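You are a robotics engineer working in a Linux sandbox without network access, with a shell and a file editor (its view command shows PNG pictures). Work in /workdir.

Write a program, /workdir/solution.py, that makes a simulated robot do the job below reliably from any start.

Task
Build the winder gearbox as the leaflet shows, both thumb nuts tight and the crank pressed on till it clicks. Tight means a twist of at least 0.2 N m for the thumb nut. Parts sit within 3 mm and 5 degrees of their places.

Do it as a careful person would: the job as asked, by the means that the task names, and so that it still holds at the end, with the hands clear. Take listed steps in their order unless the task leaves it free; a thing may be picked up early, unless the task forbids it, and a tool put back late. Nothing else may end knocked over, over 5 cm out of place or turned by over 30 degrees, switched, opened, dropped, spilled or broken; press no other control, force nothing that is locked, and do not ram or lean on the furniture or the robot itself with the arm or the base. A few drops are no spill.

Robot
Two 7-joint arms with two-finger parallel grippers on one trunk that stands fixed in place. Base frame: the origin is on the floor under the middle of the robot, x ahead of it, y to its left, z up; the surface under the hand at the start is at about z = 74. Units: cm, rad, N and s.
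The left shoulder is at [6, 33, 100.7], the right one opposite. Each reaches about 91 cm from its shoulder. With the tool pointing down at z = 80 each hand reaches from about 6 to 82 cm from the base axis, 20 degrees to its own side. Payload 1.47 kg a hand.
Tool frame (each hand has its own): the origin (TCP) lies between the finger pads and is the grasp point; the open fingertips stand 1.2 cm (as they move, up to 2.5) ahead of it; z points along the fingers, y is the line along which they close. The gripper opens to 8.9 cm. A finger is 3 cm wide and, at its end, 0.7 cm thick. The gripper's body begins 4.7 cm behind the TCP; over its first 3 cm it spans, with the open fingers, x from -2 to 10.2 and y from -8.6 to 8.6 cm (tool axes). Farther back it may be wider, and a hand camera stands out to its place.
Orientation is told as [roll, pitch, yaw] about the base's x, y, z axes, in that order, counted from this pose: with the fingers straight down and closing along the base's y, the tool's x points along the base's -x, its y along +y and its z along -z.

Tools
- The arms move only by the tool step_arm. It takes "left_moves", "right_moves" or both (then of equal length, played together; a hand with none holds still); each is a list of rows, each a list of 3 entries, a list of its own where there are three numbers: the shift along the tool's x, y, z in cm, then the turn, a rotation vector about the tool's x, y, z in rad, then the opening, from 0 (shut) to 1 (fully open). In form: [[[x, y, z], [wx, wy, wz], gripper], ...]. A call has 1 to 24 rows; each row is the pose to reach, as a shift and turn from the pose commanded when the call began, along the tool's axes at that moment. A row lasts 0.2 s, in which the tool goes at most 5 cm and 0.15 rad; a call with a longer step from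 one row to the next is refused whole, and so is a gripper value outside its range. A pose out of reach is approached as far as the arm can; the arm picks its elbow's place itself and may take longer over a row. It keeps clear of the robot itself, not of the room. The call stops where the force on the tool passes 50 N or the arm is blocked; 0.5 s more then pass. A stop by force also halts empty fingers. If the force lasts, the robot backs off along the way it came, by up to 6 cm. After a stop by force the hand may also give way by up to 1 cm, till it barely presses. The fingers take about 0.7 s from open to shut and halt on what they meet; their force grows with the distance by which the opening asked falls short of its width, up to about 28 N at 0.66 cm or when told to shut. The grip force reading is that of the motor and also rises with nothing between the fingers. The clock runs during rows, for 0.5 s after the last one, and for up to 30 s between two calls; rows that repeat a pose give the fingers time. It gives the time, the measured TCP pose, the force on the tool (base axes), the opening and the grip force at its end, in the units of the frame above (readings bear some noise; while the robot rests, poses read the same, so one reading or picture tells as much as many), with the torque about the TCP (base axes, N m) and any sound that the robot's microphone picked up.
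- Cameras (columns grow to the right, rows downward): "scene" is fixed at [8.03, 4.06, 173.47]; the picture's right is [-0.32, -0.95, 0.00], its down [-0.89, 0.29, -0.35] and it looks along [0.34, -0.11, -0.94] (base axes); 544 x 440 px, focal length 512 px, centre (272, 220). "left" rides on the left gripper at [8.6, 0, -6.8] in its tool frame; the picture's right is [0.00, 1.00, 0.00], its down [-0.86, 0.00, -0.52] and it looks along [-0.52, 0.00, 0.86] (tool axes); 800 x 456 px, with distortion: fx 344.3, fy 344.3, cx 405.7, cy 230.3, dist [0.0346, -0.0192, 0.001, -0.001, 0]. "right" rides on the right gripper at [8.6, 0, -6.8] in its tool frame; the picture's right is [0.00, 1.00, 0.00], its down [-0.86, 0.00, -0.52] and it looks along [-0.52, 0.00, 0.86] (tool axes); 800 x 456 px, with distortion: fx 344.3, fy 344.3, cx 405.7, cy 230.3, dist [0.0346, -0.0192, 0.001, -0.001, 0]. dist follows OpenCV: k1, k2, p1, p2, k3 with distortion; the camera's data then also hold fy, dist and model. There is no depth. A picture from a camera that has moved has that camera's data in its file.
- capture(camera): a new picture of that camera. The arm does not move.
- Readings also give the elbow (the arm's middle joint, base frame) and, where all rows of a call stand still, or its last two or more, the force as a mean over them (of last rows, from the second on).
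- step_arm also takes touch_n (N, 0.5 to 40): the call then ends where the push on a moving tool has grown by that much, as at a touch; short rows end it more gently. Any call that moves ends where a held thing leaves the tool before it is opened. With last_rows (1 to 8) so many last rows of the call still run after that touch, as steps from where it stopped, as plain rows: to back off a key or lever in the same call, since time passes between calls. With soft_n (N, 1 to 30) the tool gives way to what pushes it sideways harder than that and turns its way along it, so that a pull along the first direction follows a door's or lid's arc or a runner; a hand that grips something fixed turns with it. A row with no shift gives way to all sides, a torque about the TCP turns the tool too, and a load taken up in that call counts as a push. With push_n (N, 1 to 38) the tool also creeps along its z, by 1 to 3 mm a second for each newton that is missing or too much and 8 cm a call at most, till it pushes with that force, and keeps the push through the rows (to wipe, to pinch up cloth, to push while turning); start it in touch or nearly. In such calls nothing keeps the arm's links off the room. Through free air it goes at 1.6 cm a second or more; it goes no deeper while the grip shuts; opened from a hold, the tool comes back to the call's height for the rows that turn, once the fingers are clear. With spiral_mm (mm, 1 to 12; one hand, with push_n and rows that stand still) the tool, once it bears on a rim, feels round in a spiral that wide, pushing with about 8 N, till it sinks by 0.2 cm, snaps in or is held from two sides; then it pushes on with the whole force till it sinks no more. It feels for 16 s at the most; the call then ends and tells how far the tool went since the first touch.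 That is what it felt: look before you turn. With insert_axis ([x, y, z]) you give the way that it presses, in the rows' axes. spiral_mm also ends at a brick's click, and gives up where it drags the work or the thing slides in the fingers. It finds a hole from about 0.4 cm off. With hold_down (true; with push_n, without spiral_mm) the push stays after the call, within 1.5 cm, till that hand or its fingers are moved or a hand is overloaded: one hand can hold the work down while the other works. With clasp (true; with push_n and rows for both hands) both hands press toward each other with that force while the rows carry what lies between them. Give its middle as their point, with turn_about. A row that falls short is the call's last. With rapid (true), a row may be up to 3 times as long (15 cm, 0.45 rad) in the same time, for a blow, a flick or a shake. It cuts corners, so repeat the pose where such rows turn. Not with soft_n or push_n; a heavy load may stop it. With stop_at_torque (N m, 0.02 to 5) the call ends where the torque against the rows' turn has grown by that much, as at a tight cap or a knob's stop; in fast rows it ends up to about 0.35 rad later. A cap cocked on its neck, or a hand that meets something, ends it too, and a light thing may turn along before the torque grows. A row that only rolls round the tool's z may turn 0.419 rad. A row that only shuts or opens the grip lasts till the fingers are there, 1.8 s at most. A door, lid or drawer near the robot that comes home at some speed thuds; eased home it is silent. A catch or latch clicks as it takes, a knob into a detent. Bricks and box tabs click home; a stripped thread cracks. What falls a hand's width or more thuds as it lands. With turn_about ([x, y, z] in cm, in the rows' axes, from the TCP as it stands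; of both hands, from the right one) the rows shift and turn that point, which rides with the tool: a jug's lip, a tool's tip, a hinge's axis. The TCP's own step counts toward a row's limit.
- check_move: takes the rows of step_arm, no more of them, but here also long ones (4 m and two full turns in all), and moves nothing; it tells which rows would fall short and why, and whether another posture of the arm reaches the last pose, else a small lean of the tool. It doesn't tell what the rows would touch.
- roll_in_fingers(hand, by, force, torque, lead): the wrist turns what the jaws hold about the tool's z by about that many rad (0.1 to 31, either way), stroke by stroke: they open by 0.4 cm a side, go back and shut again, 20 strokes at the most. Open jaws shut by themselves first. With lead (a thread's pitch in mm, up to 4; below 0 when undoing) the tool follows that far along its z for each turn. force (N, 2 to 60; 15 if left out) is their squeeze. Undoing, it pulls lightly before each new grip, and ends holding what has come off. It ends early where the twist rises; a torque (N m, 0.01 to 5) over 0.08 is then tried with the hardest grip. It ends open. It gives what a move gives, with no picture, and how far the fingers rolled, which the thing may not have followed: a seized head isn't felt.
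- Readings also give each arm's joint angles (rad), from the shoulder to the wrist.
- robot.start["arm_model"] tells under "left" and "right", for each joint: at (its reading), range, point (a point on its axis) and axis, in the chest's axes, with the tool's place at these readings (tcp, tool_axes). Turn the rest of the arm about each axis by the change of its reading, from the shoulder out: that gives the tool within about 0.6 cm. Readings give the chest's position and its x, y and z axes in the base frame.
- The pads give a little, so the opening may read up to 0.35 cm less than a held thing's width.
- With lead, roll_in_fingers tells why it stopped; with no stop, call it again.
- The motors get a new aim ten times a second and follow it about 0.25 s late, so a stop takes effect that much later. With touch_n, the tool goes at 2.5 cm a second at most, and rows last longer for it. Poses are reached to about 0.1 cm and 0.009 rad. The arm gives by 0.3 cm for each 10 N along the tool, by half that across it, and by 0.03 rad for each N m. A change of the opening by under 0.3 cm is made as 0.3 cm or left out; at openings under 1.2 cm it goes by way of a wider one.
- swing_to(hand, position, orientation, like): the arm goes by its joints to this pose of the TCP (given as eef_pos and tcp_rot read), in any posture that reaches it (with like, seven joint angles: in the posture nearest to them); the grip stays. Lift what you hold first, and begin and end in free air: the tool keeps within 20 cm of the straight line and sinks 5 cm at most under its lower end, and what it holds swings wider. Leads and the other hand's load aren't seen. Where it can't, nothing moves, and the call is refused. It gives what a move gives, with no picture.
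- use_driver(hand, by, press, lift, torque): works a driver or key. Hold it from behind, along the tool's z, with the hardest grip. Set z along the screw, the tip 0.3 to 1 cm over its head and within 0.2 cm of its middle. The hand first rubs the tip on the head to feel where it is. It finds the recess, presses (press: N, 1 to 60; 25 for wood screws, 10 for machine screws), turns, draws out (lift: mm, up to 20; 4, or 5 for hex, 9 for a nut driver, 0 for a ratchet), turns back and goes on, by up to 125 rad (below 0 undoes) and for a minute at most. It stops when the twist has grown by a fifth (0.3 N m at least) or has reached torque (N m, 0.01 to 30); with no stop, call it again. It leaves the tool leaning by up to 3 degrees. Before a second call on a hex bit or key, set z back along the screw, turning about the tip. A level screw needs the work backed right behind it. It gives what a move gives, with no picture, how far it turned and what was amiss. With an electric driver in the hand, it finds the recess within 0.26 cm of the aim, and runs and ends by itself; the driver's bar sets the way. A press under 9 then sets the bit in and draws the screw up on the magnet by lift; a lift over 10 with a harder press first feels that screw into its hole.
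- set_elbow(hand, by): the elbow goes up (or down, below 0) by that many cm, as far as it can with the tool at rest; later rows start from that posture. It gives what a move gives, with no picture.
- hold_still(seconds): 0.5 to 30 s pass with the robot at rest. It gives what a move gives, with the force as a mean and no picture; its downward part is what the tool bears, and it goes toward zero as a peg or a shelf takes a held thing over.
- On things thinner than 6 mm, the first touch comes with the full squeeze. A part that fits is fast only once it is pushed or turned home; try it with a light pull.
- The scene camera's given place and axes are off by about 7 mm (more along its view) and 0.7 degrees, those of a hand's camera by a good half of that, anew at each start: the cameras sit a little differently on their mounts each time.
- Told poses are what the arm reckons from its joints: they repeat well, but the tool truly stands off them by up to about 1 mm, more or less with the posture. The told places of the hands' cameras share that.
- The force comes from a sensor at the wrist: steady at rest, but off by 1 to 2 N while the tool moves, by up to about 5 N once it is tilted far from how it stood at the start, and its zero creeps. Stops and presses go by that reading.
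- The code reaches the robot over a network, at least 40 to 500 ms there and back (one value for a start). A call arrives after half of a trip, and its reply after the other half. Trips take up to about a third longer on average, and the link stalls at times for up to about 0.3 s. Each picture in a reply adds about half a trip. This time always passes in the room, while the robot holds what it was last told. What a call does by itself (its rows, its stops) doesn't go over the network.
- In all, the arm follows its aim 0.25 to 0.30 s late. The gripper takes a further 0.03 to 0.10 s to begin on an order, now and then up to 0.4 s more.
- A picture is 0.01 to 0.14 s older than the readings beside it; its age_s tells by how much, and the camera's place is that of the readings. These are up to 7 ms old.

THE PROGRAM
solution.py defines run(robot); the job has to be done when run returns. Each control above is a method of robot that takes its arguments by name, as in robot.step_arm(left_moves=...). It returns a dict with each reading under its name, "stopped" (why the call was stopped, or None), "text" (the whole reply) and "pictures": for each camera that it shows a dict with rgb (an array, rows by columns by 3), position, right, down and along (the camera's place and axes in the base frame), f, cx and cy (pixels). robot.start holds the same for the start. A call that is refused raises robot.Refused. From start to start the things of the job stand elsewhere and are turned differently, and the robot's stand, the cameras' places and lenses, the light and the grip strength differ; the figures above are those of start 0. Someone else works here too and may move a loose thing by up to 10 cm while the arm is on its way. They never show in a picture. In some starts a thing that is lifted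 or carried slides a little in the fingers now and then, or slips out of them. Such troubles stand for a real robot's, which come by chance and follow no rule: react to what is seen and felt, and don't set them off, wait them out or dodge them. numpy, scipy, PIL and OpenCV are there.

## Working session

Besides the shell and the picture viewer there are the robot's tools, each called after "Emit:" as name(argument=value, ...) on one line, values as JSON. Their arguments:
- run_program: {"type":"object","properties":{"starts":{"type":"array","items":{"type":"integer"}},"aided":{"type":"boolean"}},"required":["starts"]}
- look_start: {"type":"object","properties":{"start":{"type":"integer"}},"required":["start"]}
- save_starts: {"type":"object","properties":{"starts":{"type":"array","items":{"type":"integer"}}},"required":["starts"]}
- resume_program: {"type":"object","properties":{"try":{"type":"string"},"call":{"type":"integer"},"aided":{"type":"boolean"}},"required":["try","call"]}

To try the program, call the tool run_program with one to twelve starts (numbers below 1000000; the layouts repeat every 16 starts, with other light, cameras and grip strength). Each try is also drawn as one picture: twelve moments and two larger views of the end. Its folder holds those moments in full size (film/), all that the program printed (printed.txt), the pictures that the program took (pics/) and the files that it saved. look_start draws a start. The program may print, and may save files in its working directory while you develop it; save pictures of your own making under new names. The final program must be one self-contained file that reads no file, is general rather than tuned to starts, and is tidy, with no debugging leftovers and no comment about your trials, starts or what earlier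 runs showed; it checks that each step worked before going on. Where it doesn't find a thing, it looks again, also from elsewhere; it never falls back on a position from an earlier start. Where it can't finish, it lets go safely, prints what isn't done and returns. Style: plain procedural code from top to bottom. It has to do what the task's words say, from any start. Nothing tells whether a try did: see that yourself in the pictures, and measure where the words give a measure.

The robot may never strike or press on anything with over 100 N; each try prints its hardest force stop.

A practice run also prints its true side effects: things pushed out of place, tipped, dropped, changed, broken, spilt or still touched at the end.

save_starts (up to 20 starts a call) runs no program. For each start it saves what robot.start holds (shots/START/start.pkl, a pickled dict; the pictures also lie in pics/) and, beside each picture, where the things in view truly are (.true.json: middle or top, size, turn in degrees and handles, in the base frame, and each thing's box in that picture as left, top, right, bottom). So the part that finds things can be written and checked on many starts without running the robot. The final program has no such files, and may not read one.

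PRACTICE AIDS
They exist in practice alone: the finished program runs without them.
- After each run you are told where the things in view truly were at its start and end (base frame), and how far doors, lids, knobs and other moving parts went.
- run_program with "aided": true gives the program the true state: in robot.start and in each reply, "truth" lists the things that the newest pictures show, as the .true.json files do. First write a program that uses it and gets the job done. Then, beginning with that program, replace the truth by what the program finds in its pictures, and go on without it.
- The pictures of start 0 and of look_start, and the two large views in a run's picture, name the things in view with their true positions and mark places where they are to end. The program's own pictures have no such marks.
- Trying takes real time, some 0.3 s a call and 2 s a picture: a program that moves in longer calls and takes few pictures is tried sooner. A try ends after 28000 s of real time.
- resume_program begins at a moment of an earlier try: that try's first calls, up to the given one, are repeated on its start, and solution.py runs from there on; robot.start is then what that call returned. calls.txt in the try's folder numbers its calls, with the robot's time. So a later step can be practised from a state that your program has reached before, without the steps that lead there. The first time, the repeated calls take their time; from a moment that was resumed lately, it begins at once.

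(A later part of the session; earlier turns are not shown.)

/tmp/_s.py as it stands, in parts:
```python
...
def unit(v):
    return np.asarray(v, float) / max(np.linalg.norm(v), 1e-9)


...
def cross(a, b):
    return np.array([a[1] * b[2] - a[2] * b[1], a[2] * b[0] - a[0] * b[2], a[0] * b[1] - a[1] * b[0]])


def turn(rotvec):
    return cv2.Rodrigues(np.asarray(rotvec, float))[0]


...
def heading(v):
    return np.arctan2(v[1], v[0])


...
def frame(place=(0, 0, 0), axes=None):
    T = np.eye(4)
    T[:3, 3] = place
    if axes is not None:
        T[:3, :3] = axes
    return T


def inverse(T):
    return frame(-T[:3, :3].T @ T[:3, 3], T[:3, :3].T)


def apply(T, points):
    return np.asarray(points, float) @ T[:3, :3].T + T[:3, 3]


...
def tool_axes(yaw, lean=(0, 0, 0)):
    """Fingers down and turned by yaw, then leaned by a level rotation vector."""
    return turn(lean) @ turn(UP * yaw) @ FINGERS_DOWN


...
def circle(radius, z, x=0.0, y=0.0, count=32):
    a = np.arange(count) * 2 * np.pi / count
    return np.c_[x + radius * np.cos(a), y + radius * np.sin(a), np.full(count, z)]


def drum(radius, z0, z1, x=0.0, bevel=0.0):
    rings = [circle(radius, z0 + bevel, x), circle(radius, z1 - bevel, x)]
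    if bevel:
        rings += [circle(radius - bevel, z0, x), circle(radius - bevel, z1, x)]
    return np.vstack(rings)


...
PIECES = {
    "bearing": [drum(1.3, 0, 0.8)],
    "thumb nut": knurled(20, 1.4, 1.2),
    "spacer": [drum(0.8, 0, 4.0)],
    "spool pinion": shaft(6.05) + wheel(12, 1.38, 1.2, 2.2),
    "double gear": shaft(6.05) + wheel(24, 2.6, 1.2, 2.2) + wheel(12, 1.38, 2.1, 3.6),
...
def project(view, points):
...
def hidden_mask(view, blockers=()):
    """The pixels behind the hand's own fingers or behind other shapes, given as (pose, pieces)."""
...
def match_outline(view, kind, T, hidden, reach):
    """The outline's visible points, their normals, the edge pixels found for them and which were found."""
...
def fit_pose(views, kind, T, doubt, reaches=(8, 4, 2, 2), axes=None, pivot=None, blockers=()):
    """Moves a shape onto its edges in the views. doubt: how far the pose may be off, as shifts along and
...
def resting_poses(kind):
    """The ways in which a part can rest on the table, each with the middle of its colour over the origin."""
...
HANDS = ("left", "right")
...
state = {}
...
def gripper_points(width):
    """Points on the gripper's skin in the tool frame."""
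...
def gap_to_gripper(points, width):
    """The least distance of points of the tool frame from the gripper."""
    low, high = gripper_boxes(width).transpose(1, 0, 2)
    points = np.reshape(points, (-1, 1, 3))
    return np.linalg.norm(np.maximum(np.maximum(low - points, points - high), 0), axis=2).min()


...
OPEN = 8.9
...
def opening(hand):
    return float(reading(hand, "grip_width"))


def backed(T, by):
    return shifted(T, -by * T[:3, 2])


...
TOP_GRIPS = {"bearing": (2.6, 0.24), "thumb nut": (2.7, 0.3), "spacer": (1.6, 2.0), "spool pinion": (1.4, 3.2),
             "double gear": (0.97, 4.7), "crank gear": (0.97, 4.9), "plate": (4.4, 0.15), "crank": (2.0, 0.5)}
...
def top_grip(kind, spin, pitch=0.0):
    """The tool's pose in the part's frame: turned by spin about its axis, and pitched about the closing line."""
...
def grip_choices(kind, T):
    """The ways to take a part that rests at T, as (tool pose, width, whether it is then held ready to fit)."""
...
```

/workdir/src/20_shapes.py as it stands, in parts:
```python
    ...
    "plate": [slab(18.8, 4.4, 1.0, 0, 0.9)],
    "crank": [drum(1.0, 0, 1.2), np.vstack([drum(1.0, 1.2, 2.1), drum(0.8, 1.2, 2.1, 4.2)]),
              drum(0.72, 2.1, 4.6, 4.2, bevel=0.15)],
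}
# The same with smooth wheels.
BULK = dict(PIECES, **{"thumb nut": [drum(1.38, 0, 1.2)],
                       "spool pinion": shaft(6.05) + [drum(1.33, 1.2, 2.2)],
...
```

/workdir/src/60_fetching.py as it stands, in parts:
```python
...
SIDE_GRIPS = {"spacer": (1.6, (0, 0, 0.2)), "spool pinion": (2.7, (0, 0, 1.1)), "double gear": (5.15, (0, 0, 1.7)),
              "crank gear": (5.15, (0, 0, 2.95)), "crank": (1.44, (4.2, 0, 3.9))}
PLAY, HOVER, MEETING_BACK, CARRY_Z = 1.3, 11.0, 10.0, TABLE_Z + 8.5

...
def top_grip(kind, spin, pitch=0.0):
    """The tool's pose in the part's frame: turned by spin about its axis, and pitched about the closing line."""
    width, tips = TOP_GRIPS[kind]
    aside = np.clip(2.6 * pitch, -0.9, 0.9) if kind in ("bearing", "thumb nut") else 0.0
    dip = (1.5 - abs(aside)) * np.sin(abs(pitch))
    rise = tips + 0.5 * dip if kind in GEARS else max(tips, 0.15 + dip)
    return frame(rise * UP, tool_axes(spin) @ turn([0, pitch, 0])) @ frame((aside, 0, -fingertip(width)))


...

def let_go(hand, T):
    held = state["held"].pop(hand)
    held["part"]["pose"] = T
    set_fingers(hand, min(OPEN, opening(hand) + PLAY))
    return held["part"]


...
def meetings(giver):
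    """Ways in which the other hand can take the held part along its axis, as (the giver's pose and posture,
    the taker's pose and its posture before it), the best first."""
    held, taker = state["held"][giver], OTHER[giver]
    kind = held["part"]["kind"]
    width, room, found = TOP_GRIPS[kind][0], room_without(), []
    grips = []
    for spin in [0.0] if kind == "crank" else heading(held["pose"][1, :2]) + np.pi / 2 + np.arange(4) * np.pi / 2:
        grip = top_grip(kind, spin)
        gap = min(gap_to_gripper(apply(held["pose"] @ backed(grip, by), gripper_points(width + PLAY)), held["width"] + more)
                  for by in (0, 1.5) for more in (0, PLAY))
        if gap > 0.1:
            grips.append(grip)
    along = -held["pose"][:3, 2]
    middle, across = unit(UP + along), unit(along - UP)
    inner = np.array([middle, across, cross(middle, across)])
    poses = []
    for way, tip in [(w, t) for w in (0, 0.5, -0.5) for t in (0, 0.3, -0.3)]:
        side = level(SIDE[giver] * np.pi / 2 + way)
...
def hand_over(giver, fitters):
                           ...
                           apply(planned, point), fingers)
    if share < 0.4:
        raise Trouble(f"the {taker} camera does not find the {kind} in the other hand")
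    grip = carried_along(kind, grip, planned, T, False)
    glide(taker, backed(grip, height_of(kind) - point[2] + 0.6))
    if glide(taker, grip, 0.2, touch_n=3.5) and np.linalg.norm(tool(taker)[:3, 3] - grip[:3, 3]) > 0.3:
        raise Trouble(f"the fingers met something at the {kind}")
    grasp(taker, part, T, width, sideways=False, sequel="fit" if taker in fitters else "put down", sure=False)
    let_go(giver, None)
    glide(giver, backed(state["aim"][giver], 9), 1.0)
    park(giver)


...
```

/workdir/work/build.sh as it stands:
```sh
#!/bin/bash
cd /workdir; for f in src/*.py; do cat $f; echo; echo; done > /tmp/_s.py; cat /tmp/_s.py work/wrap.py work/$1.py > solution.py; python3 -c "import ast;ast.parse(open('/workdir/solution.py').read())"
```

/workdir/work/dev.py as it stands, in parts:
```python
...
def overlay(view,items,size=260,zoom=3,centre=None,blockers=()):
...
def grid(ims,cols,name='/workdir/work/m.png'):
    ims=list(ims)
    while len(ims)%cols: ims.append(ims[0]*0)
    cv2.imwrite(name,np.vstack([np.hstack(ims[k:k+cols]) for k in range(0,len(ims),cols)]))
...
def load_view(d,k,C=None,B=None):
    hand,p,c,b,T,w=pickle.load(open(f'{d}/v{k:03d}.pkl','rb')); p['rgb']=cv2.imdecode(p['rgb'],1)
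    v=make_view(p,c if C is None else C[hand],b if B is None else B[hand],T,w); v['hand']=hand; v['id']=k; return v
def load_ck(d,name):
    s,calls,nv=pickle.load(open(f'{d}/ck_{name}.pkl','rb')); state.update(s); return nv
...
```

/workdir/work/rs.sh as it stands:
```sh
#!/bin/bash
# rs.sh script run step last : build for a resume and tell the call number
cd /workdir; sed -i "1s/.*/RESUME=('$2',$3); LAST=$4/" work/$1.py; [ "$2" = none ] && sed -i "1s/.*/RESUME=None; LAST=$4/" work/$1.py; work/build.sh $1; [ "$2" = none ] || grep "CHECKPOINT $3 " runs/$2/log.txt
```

View /workdir/work/m.png

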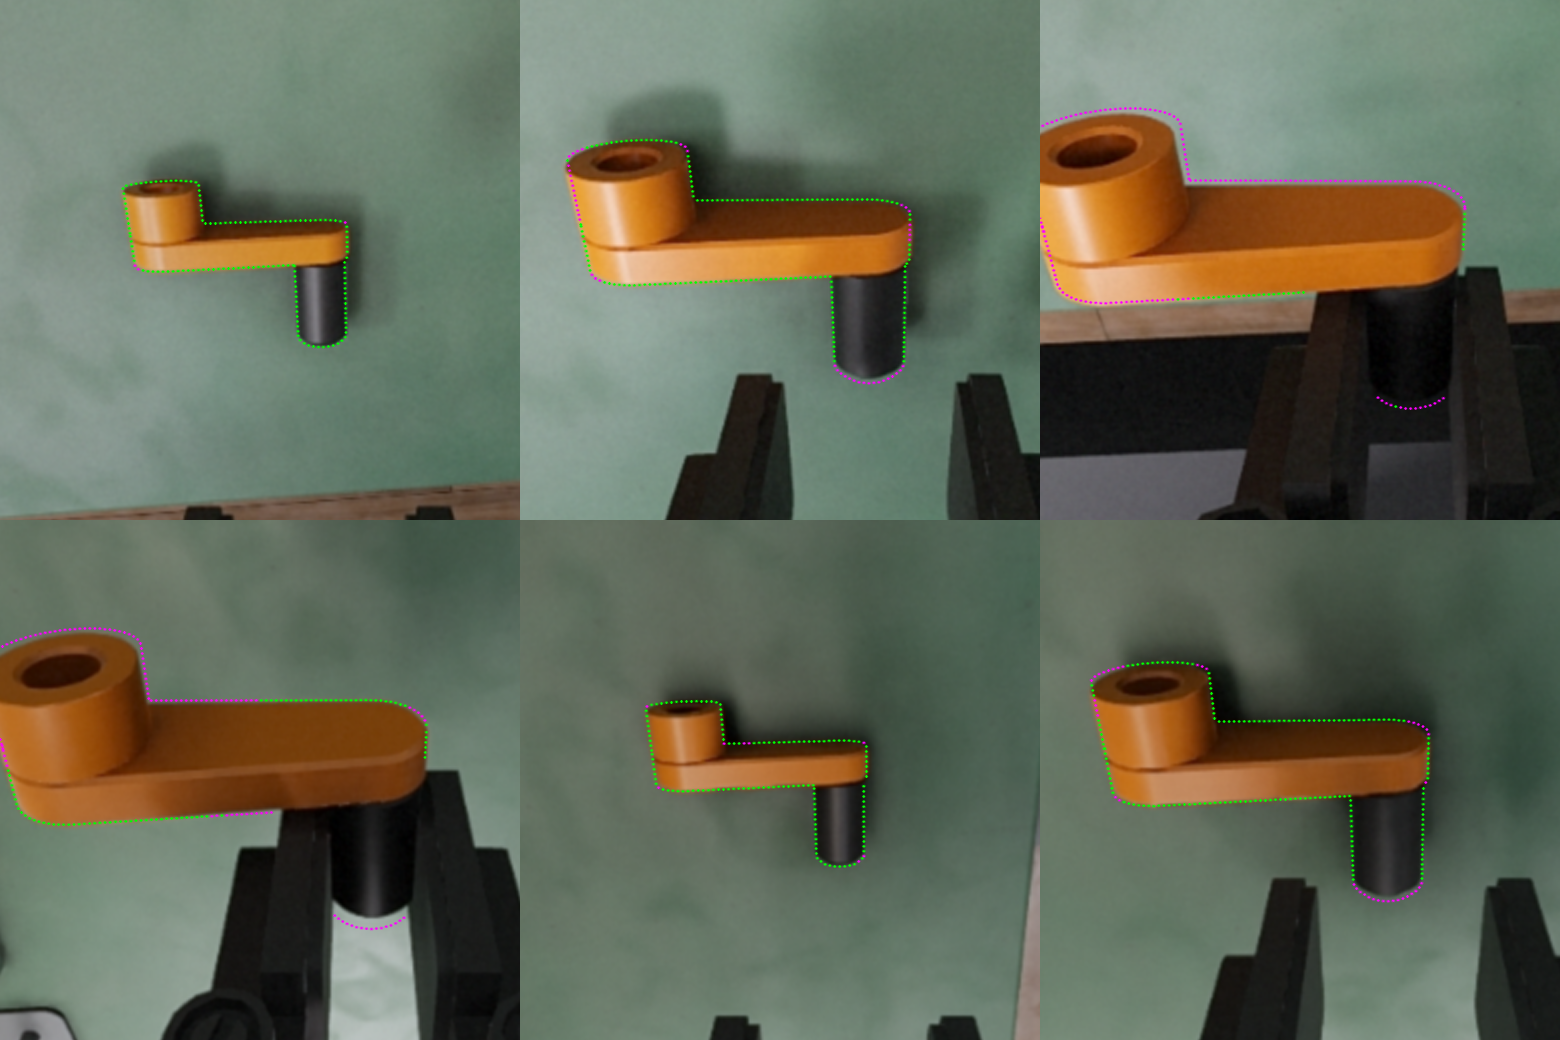

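```bash
cd /workdir; cat > /tmp/a.py <<'E'
exec(open('/workdir/work/dev.py').read())
d='runs/020_start0'; n=load_ck(d,'14')
def shape(p):
    r,h,t,x,r2,rh,top,b,bh=p
    return [drum(r,0,h+0.1,bevel=b),np.vstack([drum(r,h,t,bevel=b),drum(r2,h,t,x,bevel=b)]),drum(rh,t-0.2,top,x,bevel=bh)]
p=np.array([1.0,1.2,2.1,4.2,0.8,0.72,4.5,0.06,0.15])
def fr(t,R): return frame(t,Rotation.from_matrix(np.array(R)).as_matrix())
T1=fr((35.028,29.7,74.95),[[-0.061,0.1,-0.993],[-0.997,-0.049,0.056],[-0.043,0.994,0.103]])
T2=fr((33.657,-14.519,74.95),[[-0.998,-0.052,0.032],[0.037,-0.101,0.994],[-0.049,0.994,0.103]])
sets=[([load_view(d,k) for k in (67,68)],T1),([load_view(d,k) for k in (72,73)],T2)]
for k,L in ((69,inverse(frame((30.86,25.77,76.93),tool_axes(3.087)))@T1),(74,inverse(frame((29.58,-10.42,76.6),tool_axes(1.537)))@T2)):
    v=load_view(d,k); sets.append(([v],v['tool']@L))
PIECES['crank']=shape(p)
Ts=[fit_pose(vs,'crank',T,(0.3,0.3,0.1,0.03,0.03,0.05))[0] for vs,T in sets]
for it in range(6):
    PIECES['crank']=shape(p)
    M=[[match_outline(v,'crank',T,hidden_mask(v),3) for v in vs] for (vs,_),T in zip(sets,Ts)]
    def res(x):
        P=shape(x[:9]); out=[]
        for i,((vs,_),T) in enumerate(zip(sets,Ts)):
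            TT=T@frame(x[9+6*i:12+6*i],turn(x[12+6*i:15+6*i]))
            for v,(pts,nn,e,f) in zip(vs,M[i]):
                hulls=[cv2.convexHull(project(v,apply(TT,q)).astype(np.float32)) for q in P]
                out+=[max(cv2.pointPolygonTest(h,tuple(map(float,q)),True) for h in hulls) for q in e[f]]
            if i<2: out+=[100*(apply(TT,P[0])[:,2].min()-74),100*(apply(TT,P[2])[:,2].min()-74)]
        return np.array(out)
    x=least_squares(res,np.r_[p,np.zeros(24)]+1e-9,loss='soft_l1',f_scale=0.5,jac=lambda x:np.stack([(res(x+0.004*e)-res(x-0.004*e))/0.008 for e in np.eye(33)],1),max_nfev=4).x
    p=x[:9]; Ts=[T@frame(x[9+6*i:12+6*i],turn(x[12+6*i:15+6*i])) for i,T in enumerate(Ts)]
    print(p,np.median(np.abs(res(x))))
PIECES['crank']=shape(p)
for (vs,_),T in zip(sets,Ts): L=inverse(vs[0]['tool'])@T if len(vs)==1 else T; print(L[:3,3],L[:3,2],L[:3,0],fit_pose(vs,'crank',T,[0]*6,(2,))[1])
ims=[overlay(vs[-1],[('crank',T)],size=300,zoom=2) for (vs,_),T in zip(sets,Ts)]
for im,(vs,_),T in zip(ims,sets,Ts):
    c=project(vs[-1],apply(T,np.vstack(PIECES['crank']).mean(0)))-150
    for q in project(vs[-1],apply(T,circle(0.52,0))): cv2.circle(im,tuple(((q-c)*2).astype(int)),1,(255,255,0),-1)
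grid(ims,2)
E
python3 /tmp/a.py
```

```text
[1.021 1.237 2.023 4.222 0.83  0.733 4.615 0.087 0.154] 0.9537748851840224
[1.011 1.233 2.008 4.219 0.804 0.731 4.624 0.053 0.143] 0.2970806774597887
[1.008 1.238 1.973 4.203 0.81  0.731 4.599 0.041 0.118] 0.29141995069490256
[1.007 1.238 1.974 4.203 0.808 0.731 4.599 0.042 0.118] 0.15066580651399103
[1.007 1.238 1.975 4.203 0.808 0.731 4.603 0.042 0.122] 0.14792485823948967
[1.007 1.238 1.975 4.204 0.808 0.731 4.6   0.042 0.119] 0.14707114093158727
[35.005 29.665 75.043] [-0.997  0.068 -0.027] [-0.066 -0.997 -0.046] 0.9944903581267218
[ 33.635 -14.47   75.05 ] [ 0.04   0.999 -0.031] [-0.998  0.038 -0.042] 0.9859154929577465
[ 3.876 -4.177  1.884] [-1.    -0.003  0.006] [-0.003  0.998  0.058] 0.9904306220095693
[ 3.884 -4.216  1.53 ] [-1.     0.007  0.015] [0.008 0.998 0.06 ] 1.0
```

View /workdir/work/m.png

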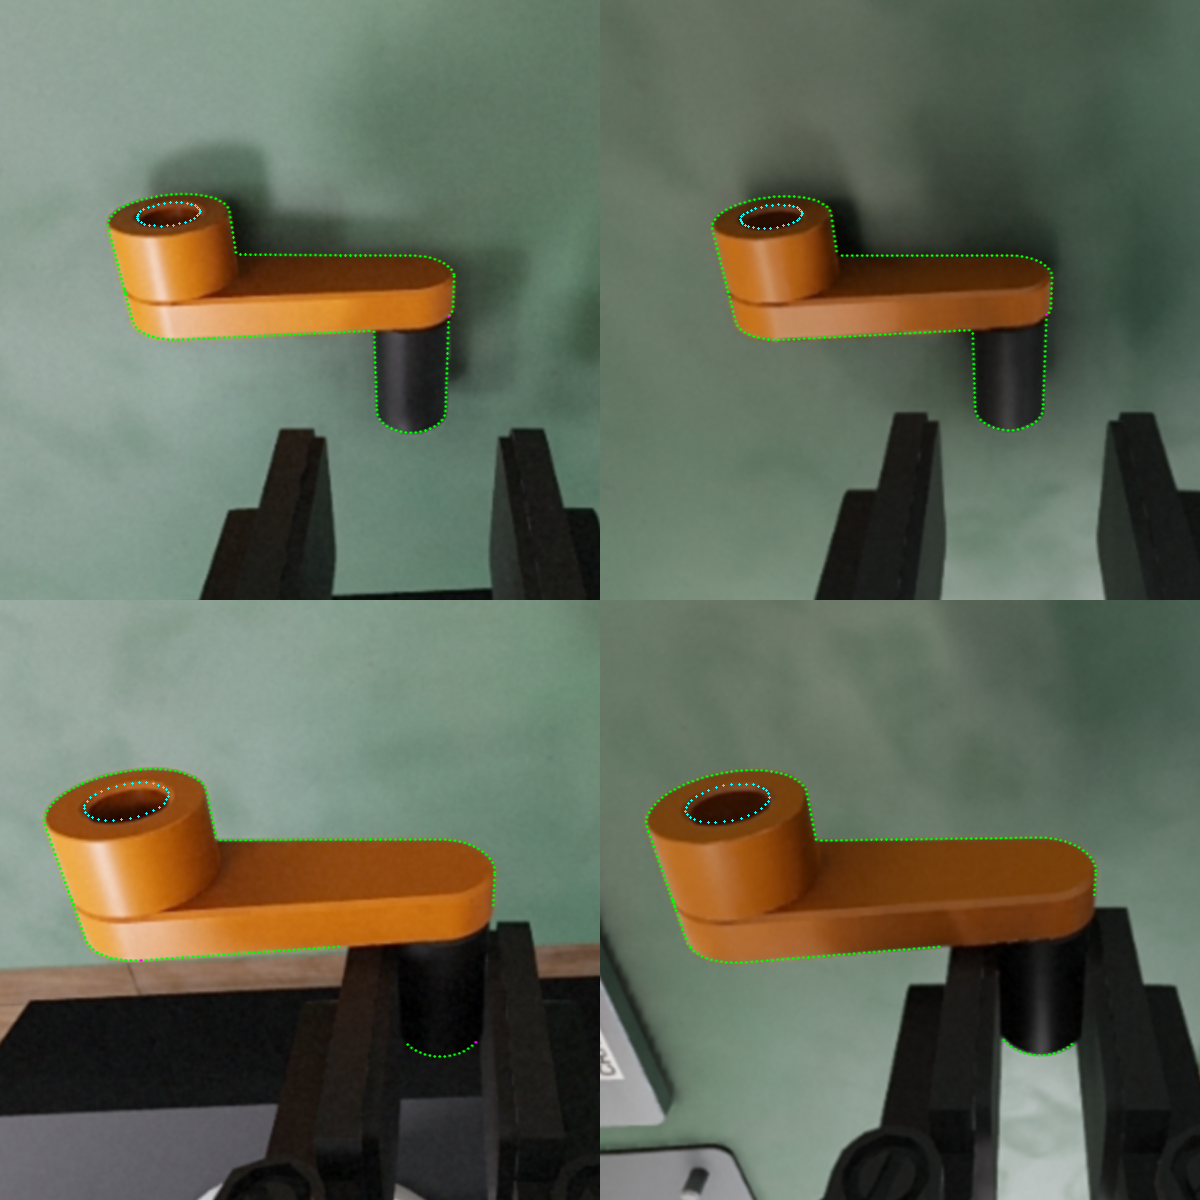

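```bash
cd /workdir; python3 - <<'E'
p='src/20_shapes.py'; s=open(p).read()
old=s[s.index('    "crank": [drum(1.0, 0, 1.2)'):s.index('}\n# The same with')]
s=s.replace(old,'''    "crank": [drum(1.0, 0, 1.35, bevel=0.04),
              np.vstack([drum(radius, 1.24, 1.98, x, bevel=0.04) for radius, x in ((1.0, 0), (0.8, 4.2))]),
              drum(0.73, 1.8, 4.6, 4.2, bevel=0.12)],
''')
open(p,'w').write(s)
E
cat > /tmp/a.py <<'E'
exec(open('/workdir/work/dev.py').read())
d='runs/020_start0'; n=load_ck(d,'14')
p=[p for p in state['parts'] if p['kind']=='crank'][0]; p['pose']=None
z=unit([-1,0,0.006]); x=unit([0,0.998,0.058]); 
H=frame((3.876,-4.177,1.884),Rotation.from_matrix(np.array([x,cross(z,x),z]).T).as_matrix())
for aside in (0,0.4,0.7):
    grip=top_grip('crank',0)@frame((aside,0,0))
    print(aside,[[round(gap_to_gripper(apply(H@backed(grip,by),gripper_points(2.0+pl)),1.48+more),2) for by in (0,1.5,3,5) ] for pl,more in ((1.3,0),(1.3,1.3),(0,1.3),(1.0,0),(0,0.7))])
for kind,sg in (('spool pinion',0),('crank gear',0),('double gear',0),('spacer',0)):
  for T in resting_poses(kind)[-1:]:
    for g,w,_ in grip_choices(kind,T):
        H=inverse(g)@T
        print(kind,np.round(H[2,2],2),[round(min(gap_to_gripper(apply(H@backed(top_grip(kind,spin),by),gripper_points(TOP_GRIPS[kind][0]+a)),w+b) for by in (0,1.5) for a,b in ((1.3,0),(0,0.8))),2) for spin in heading(H[1,:2]) + np.pi / 2 + np.arange(4) * np.pi / 2])
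E
python3 /tmp/a.py
```

```text
0 [[np.float64(0.05), np.float64(0.5), np.float64(0.5), np.float64(1.02)], [np.float64(0.0), np.float64(0.0), np.float64(0.0), np.float64(0.49)], [np.float64(0.0), np.float64(0.0), np.float64(0.0), np.float64(0.51)], [np.float64(0.2), np.float64(0.51), np.float64(0.51), np.float64(1.01)], [np.float64(0.13), np.float64(0.19), np.float64(0.19), np.float64(0.8)]]
0.4 [[np.float64(0.31), np.float64(0.77), np.float64(0.9), np.float64(1.21)], [np.float64(0.04), np.float64(0.25), np.float64(0.25), np.float64(0.87)], [np.float64(0.23), np.float64(0.29), np.float64(0.29), np.float64(0.88)], [np.float64(0.29), np.float64(0.78), np.float64(0.91), np.float64(1.26)], [np.float64(0.53), np.float64(0.59), np.float64(0.59), np.float64(1.02)]]
0.7 [[np.float64(0.31), np.float64(0.94), np.float64(1.2), np.float64(1.33)], [np.float64(0.02), np.float64(0.55), np.float64(0.55), np.float64(1.04)], [np.float64(0.53), np.float64(0.59), np.float64(0.59), np.float64(1.02)], [np.float64(0.3), np.float64(0.95), np.float64(1.21), np.float64(1.46)], [np.float64(0.53), np.float64(0.89), np.float64(0.89), np.float64(1.22)]]
spool pinion 0.22 [np.float64(0.4), np.float64(0.47), np.float64(0.4), np.float64(0.47)]
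spool pinion 0.22 [np.float64(0.4), np.float64(0.47), np.float64(0.4), np.float64(0.47)]
spool pinion -0.02 [np.float64(0.58), np.float64(0.56), np.float64(0.58), np.float64(0.56)]
spool pinion 0.46 [np.float64(0.38), np.float64(0.66), np.float64(0.38), np.float64(0.66)]
spool pinion 0.46 [np.float64(0.38), np.float64(0.66), np.float64(0.38), np.float64(0.66)]
spool pinion -0.02 [np.float64(0.16), np.float64(0.56), np.float64(0.58), np.float64(0.56)]
spool pinion -0.27 [np.float64(0.13), np.float64(0.0), np.float64(0.13), np.float64(0.0)]
spool pinion 0.66 [np.float64(0.59), np.float64(0.62), np.float64(0.59), np.float64(0.62)]
spool pinion 0.66 [np.float64(0.59), np.float64(0.62), np.float64(0.59), np.float64(0.62)]
spool pinion -0.27 [np.float64(0.0), np.float64(0.0), np.float64(0.0), np.float64(0.0)]
crank gear 0.44 [np.float64(0.78), np.float64(1.3), np.float64(0.78), np.float64(1.3)]
crank gear 0.44 [np.float64(0.78), np.float64(1.3), np.float64(0.78), np.float64(1.3)]
crank gear 0.2 [np.float64(0.78), np.float64(1.16), np.float64(0.78), np.float64(1.16)]
crank gear 0.65 [np.float64(0.76), np.float64(1.29), np.float64(0.76), np.float64(1.29)]
crank gear 0.65 [np.float64(0.76), np.float64(1.29), np.float64(0.76), np.float64(1.29)]
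crank gear 0.2 [np.float64(0.78), np.float64(1.16), np.float64(0.78), np.float64(1.16)]
crank gear -0.05 [np.float64(0.82), np.float64(1.13), np.float64(0.82), np.float64(1.13)]
crank gear 0.82 [np.float64(0.78), np.float64(1.21), np.float64(0.78), np.float64(1.21)]
crank gear 0.82 [np.float64(0.78), np.float64(1.21), np.float64(0.78), np.float64(1.21)]
crank gear -0.05 [np.float64(0.0), np.float64(0.88), np.float64(0.82), np.float64(0.88)]
double gear 0.47 [np.float64(1.39), np.float64(1.79), np.float64(1.39), np.float64(1.79)]
double gear 0.47 [np.float64(1.39), np.float64(1.79), np.float64(1.39), np.float64(1.79)]
double gear 0.24 [np.float64(1.47), np.float64(1.71), np.float64(1.47), np.float64(1.71)]
double gear 0.67 [np.float64(1.37), np.float64(1.82), np.float64(1.37), np.float64(1.82)]
double gear 0.67 [np.float64(1.37), np.float64(1.82), np.float64(1.37), np.float64(1.82)]
double gear 0.24 [np.float64(1.47), np.float64(1.71), np.float64(1.47), np.float64(1.71)]
double gear -0.01 [np.float64(1.64), np.float64(1.82), np.float64(1.64), np.float64(1.82)]
double gear 0.84 [np.float64(1.45), np.float64(1.71), np.float64(1.45), np.float64(1.71)]
double gear 0.84 [np.float64(1.45), np.float64(1.71), np.float64(1.45), np.float64(1.71)]
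double gear -0.01 [np.float64(1.17), np.float64(1.2), np.float64(1.64), np.float64(1.2)]
spacer -0.0 [np.float64(0.3), np.float64(0.3), np.float64(0.3), np.float64(0.3)]
spacer -0.0 [np.float64(0.11), np.float64(0.3), np.float64(0.3), np.float64(0.3)]
```

```bash
cd /workdir; python3 - <<'E'
p='src/60_fetching.py'; s=open(p).read()
s=s.replace('''    aside = np.clip(2.6 * pitch, -0.9, 0.9) if kind in ("bearing", "thumb nut") else 0.0
''','''    aside = np.clip(2.6 * pitch, -0.9, 0.9) if kind in ("bearing", "thumb nut") else 0.5 * (kind == "crank")
''')
s=s.replace('''def let_go(hand, T):''','''def let_go(hand, T, by=PLAY):''').replace('''min(OPEN, opening(hand) + PLAY))
    return held["part"]''','''min(OPEN, opening(hand) + by))
    return held["part"]''')
s=s.replace('''gripper_points(width + PLAY)), held["width"] + more)
                  for by in (0, 1.5) for more in (0, PLAY))''','''gripper_points(width + wide)), held["width"] + more)
                  for by in (0, 1.5) for wide, more in ((PLAY, 0), (0, RELEASE)))''')
s=s.replace("    let_go(giver, None)\n","    let_go(giver, None, RELEASE)\n")
s=s.replace("PLAY, HOVER, MEETING_BACK, CARRY_Z = 1.3, 11.0,","PLAY, RELEASE, HOVER, MEETING_BACK, CARRY_Z = 1.3, 0.8, 11.0,")
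s=s.replace('"crank": (1.44, (4.2, 0, 3.9))','"crank": (1.46, (4.2, 0, 3.9))')
open(p,'w').write(s)
E
cat > /tmp/a.py <<'E'
exec(open('/workdir/work/dev.py').read())
d='runs/020_start0'; n=load_ck(d,'14')
p=[p for p in state['parts'] if p['kind']=='crank'][0]; p['pose']=None
for hand in HANDS:
  for sx in (1,-1):
    for sy in (1,-1):
        z=unit([-sx,0,0.006]); x=unit([0,0.998*sy,0.058]); 
        H=frame((3.876*sx,-4.177*sy,1.884),Rotation.from_matrix(np.array([x,cross(z,x),z]).T).as_matrix())
        state['held']={hand:dict(part=p,pose=H,width=1.48)}
        t=time.time(); m=meetings(hand); print(hand,sx,sy,len(m),round(time.time()-t,1),*( (m[0][0][:3,3],m[0][0][:3,2],m[0][1],m[0][2][:3,2],m[0][3]) if m else ()))
E
python3 /tmp/a.py
```

```text
left 1 1 126 0.5 [34. 10. 85.] [-0.34  -0.622 -0.705] [ 0.311  0.001 -0.024  2.524  0.918  1.06   0.704] [ 0.34   0.622 -0.705] [ 0.487 -0.212  0.495  2.903 -0.375 -0.393 -1.163]
left 1 -1 145 0.3 [34. 10. 85.] [-0.    -0.886 -0.464] [ 0.172 -0.062 -0.     2.772  1.507  1.065  0.49 ] [ 0.     0.469 -0.883] [ 2.666  0.107 -1.93   2.326  0.792  0.658  0.099]
left -1 1 148 0.3 [ 34. -10.  85.] [ 0.425 -0.777 -0.464] [ 0.919  0.494 -0.     2.653 -0.151 -1.094 -0.001] [-0.225  0.412 -0.883] [ 2.562  0.135 -2.307  2.304  0.633  1.152 -0.644]
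left -1 -1 127 0.6 [ 34. -10.  85.] [ 0.225 -0.412 -0.883] [ 1.035  0.138  0.     2.469  0.342  0.05  -0.373] [-0.425  0.777 -0.464] [ 0.495  0.165 -0.657  2.409  0.842  1.554  2.039]
right 1 1 185 0.3 [ 34. -10.  85.] [-0.425  0.777 -0.464] [ 0.616  0.216 -0.485  2.433  1.087  1.395  0.454] [ 0.225 -0.412 -0.883] [ 0.884 -0.21  -0.     2.597  0.313  0.287  1.047]
right 1 -1 171 0.5 [ 34. -10.  85.] [-0.425  0.777 -0.464] [ 0.616  0.216 -0.485  2.433  1.087  1.395  0.455] [ 0.225 -0.412 -0.883] [ 1.086 -0.243 -0.     2.642 -0.028  0.255 -1.472]
right -1 1 181 0.5 [34. 10. 85.] [ 0.34   0.622 -0.705] [ 1.257  0.26  -0.399  2.615 -0.42  -0.544  0.295] [-0.34  -0.622 -0.705] [-0.006 -0.172 -0.     2.531  0.697  1.311  2.322]
right -1 -1 194 0.3 [34. 10. 85.] [ 0.425  0.777 -0.464] [ 1.112  0.504 -0.209  2.649 -0.192 -1.107  0.11 ] [-0.225 -0.412 -0.883] [ 0.282 -0.092 -0.     2.314  0.54   1.099 -0.571]
```

```bash
cd /workdir; work/rs.sh e7 019_start0 14 15; cat > work/full.sh <<'E'
#!/bin/bash
# full.sh log [width] : all lines, condensed
sed -e 's/stopped in row \([0-9]*\) ([a-z]* hand): the force on the tool changed by as much as was asked/touch\1/' -e 's/np.float64//g' -e 's/  */ /g' $1 | cut -c1-${2:-170}
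E
chmod +x work/full.sh
```

```text
CHECKPOINT 14 call 380
```

Emit:
resume_program(try="019_start0", call=380)

```text
start 0: the program ran to its end; ended at 910 s after 33 calls; force stops 0; side effects: none; picture: runs/021_start0/film.png
truly, at the start (base frame, cm): crank gear middle [67.8, 23.0, 77.9], turned 9.0 degrees; double gear middle [48.2, 28.7, 77.0], turned 162.0 degrees; spool pinion middle [47.5, 18.3, 77.3], turned -5.0 degrees; ball bearing middle [32.3, -27.7, 74.4], turned 153.0 degrees; ball bearing middle [38.7, -14.9, 74.4], turned 76.0 degrees; ball bearing middle [32.0, -36.5, 74.4], turned 152.0 degrees; ball bearing middle [45.0, -31.0, 74.4], turned 55.0 degrees; ball bearing middle [52.0, -26.3, 74.4], turned -136.0 degrees; ball bearing middle [57.5, -9.4, 74.4], turned -51.0 degrees; bearing plate middle [37.5, 11.9, 74.4], turned -92.0 degrees; spacer tube middle [37.5, -6.1, 76.0], turned 173.0 degrees; spacer tube middle [57.5, 12.7, 76.0], turned 134.0 degrees; thumb nut middle [28.1, -6.1, 74.6], turned -164.0 degrees; thumb nut middle [47.9, -43.2, 74.6], turned -137.0 degrees; crank middle [32.7, 27.9, 74.9], turned -94.0 degrees; gear holder middle [47.3, 16.4, 74.7], turned -87.0 degrees
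truly, at the end (base frame, cm): crank gear middle [48.4, -3.4, 79.3], turned -158.0 degrees; double gear middle [48.4, -7.0, 78.3], turned -135.0 degrees; spool pinion middle [48.5, -10.6, 78.4], turned -23.0 degrees; ball bearing middle [48.4, -7.0, 80.8], turned 154.0 degrees; ball bearing middle [48.4, -7.0, 75.9], turned 142.0 degrees; ball bearing middle [48.4, -3.4, 80.8], turned -16.0 degrees; ball bearing middle [48.4, -10.6, 80.8], turned -127.0 degrees; ball bearing middle [48.4, -3.4, 75.9], turned -135.0 degrees; bearing plate middle [48.4, -7.0, 80.4], turned -90.0 degrees; spacer tube middle [48.4, -15.2, 78.0], turned 38.0 degrees; spacer tube middle [48.4, 1.2, 78.0], turned -31.0 degrees; thumb nut middle [48.4, -15.2, 81.5], turned -113.0 degrees; thumb nut middle [48.4, 1.2, 81.5], turned -159.0 degrees; crank middle [48.4, -5.4, 84.3], turned -90.0 degrees; gearbox base middle [48.4, -7.0, 77.8], turned -90.0 degrees; gear holder middle [47.3, 16.4, 74.7], turned -87.0 degrees
truly, parts that move: brown mailer right inner wall turns from 90 (shut) to 0 (open) degrees: 0 at the start, 0 to 0 on the way, 0 at the end; brown mailer right wall top turns from 90 (shut) to 0 (open) degrees: 0 at the start, 0 to 0 on the way, 0 at the end; brown mailer right front ear turns from 90 (shut) to 0 (open) degrees: -0 at the start, -0 to -0 on the way, -0 at the end
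```

```bash
cd /workdir; work/full.sh runs/021_start0/log.txt 220 | sed -n '/HAND OVER/,$p'
```

```text
HAND OVER
 view 69 left
 held was [ 3.898 -4.193 1.6 ] [-1. -0. 0.02] 1.57 tool-aim [-0.085 -0.038 -0.019]
 fit crank 0.98 [ 3.942 -4.203 1.593] [-1. 0.004 0.021] 1.565
 fit crank 0.99 [ 3.953 -4.193 1.571] [-1. 0.004 0.024] 1.565
 held now [ 3.953 -4.193 1.571] [-1. 0.004 0.024] 1.565
 #391 862s step r [32.98, -32.96, 104.02] [-0.002, -0.002, 1.569] F [0.1, -0.2, 0.0] Mz 0.02 w 3.31 
 #392 864s swin l [33.96, 10.02, 84.95] [0.005, -0.801, -2.08] F [0.1, 0.2, -0.1] Mz -0.02 w 1.48 q [0.279 0.009 0. 2.522 0.923 1.07 0.686]
 view 70 left
 held was [ 3.953 -4.193 1.571] [-1. 0.004 0.024] 1.565 tool-aim [-0.04 -0.008 -0.067]
 fit crank 0.99 [ 3.982 -4.176 1.568] [-1. 0.001 0.024] 1.569
 fit crank 0.99 [ 3.986 -4.172 1.559] [-1. 0. 0.027] 1.569
 held now [ 3.986 -4.172 1.559] [-1. 0. 0.027] 1.569
 #394 868s swin r [26.23, 5.55, 90.18] [0.799, 0.039, -0.544] F [0.4, -1.4, 0.8] Mz 0.14 w 3.31 q [ 0.408 -0.211 0.581 2.904 -0.356 -0.415 -1.166]
 #395 870s step r [27.77, 8.33, 87.07] [0.799, 0.042, -0.543] F [0.3, -1.4, 1.0] Mz 0.12 w 3.31 
 view 71 right
 fit crank 1.0 [-0.392 -0.169 8.599] [-0. 0.003 -1. ] 3.133
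 #397 871s step r [27.87, 8.95, 86.34] [0.8, 0.04, -0.536] F [0.4, -1.3, 0.5] Mz 0.13 w 3.31 
 #398 877s step r [29.51, 11.86, 83.1] [0.8, 0.04, -0.536] F [0.5, -1.3, 0.7] Mz 0.15 w 3.31 {'touch_n': 3.5} 
 #399 878s step r [29.51, 11.86, 83.11] [0.792, 0.038, -0.536] F [0.2, -1.1, 0.9] Mz 0.15 w 2.0 
 #400 879s step l [33.99, 9.99, 84.97] [0.007, -0.8, -2.082] F [0.3, 0.2, -0.2] Mz -0.03 w 2.36 
 #401 882s step l [37.12, 15.69, 91.31] [0.007, -0.8, -2.081] F [0.2, 0.3, 0.1] Mz -0.02 w 2.36 
 #402 884s swin l [33.0, 40.01, 104.02] [0.0, 0.0, -1.571] F [0.1, 0.4, 0.0] Mz 0.0 w 2.36 q [-0.269 -0.695 0.01 2.428 0.007 1.408 1.311]
FIT crank (-3.63, 0, 8.1) right
 #403 887s swin r [39.08, 1.14, 98.13] [0.339, 0.192, -0.976] F [0.2, -0.2, 0.4] Mz 0.04 w 2.0 q [ 0.906 -0.225 -0.136 2.367 0.154 0.635 -1.473]
 #404 888s swin r [45.34, -2.87, 87.35] [0.004, 0.0, -1.572] F [0.0, -0.4, -0.1] Mz 0.02 w 2.0 q [ 1.061 0.213 -0.424 2.084 0.112 0.864 -0.995]
 view 72 right
 held was [-0.516 0. 3.007] [ 0.002 0. -1. ] 3.141 tool-aim [-0.105 0.029 -0.061]
 fit crank 0.81 [-0.55 -0.025 3.007] [ 0.002 -0. -1. ] -3.141
 fit crank 0.92 [-0.615 -0.006 3.101] [-0.023 -0. -1. ] 3.141
 held now [-0.615 -0.006 3.101] [-0.023 -0. -1. ] 3.141
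 base moves [-0.03 0.06] 0.0047
 #406 890s step r [48.28, -2.62, 87.5] [0.0, -0.019, -1.571] F [-0.1, -0.1, 0.0] Mz 0.03 w 2.0 
 #407 892s step r [48.28, -2.62, 86.7] [-0.002, -0.019, -1.571] F [0.2, -0.2, 0.0] Mz 0.02 w 2.0 {'touch_n': 4} 
 goal [48.3 -2.637 85.186]
 #408 894s step r [48.38, -2.58, 86.03] [0.0, -0.019, -1.571] F [0.1, -0.1, 0.4] Mz 0.03 w 2.0 {'touch_n': 4} touch10 
 #409 900s step r [48.33, -2.63, 85.18] [0.002, -0.021, -1.571] F [0.8, -0.6, 3.0] Mz 0.04 w 2.0 {'push_n': 4} 
 #410 902s step r [48.43, -2.65, 85.17] [-0.002, -0.019, -1.571] F [0.0, -0.1, 1.7] Mz 0.03 w 2.0 {'touch_n': 10} touch10 
 #411 907s step r [48.52, -2.48, 84.96] [0.003, -0.018, -1.571] F [-5.5, -3.7, 22.2] Mz -0.01 w 2.0 {'touch_n': 25} heard: snap
 #412 909s step r [48.44, -2.52, 84.89] [0.002, -0.019, -1.57] F [0.1, -0.1, 0.2] Mz 0.03 w 3.31 
 #413 910s step r [48.37, -2.67, 86.08] [0.004, -0.018, -1.571] F [0.0, -0.3, 0.1] Mz 0.02 w 3.31 
CHECKPOINT 15 call 413
```

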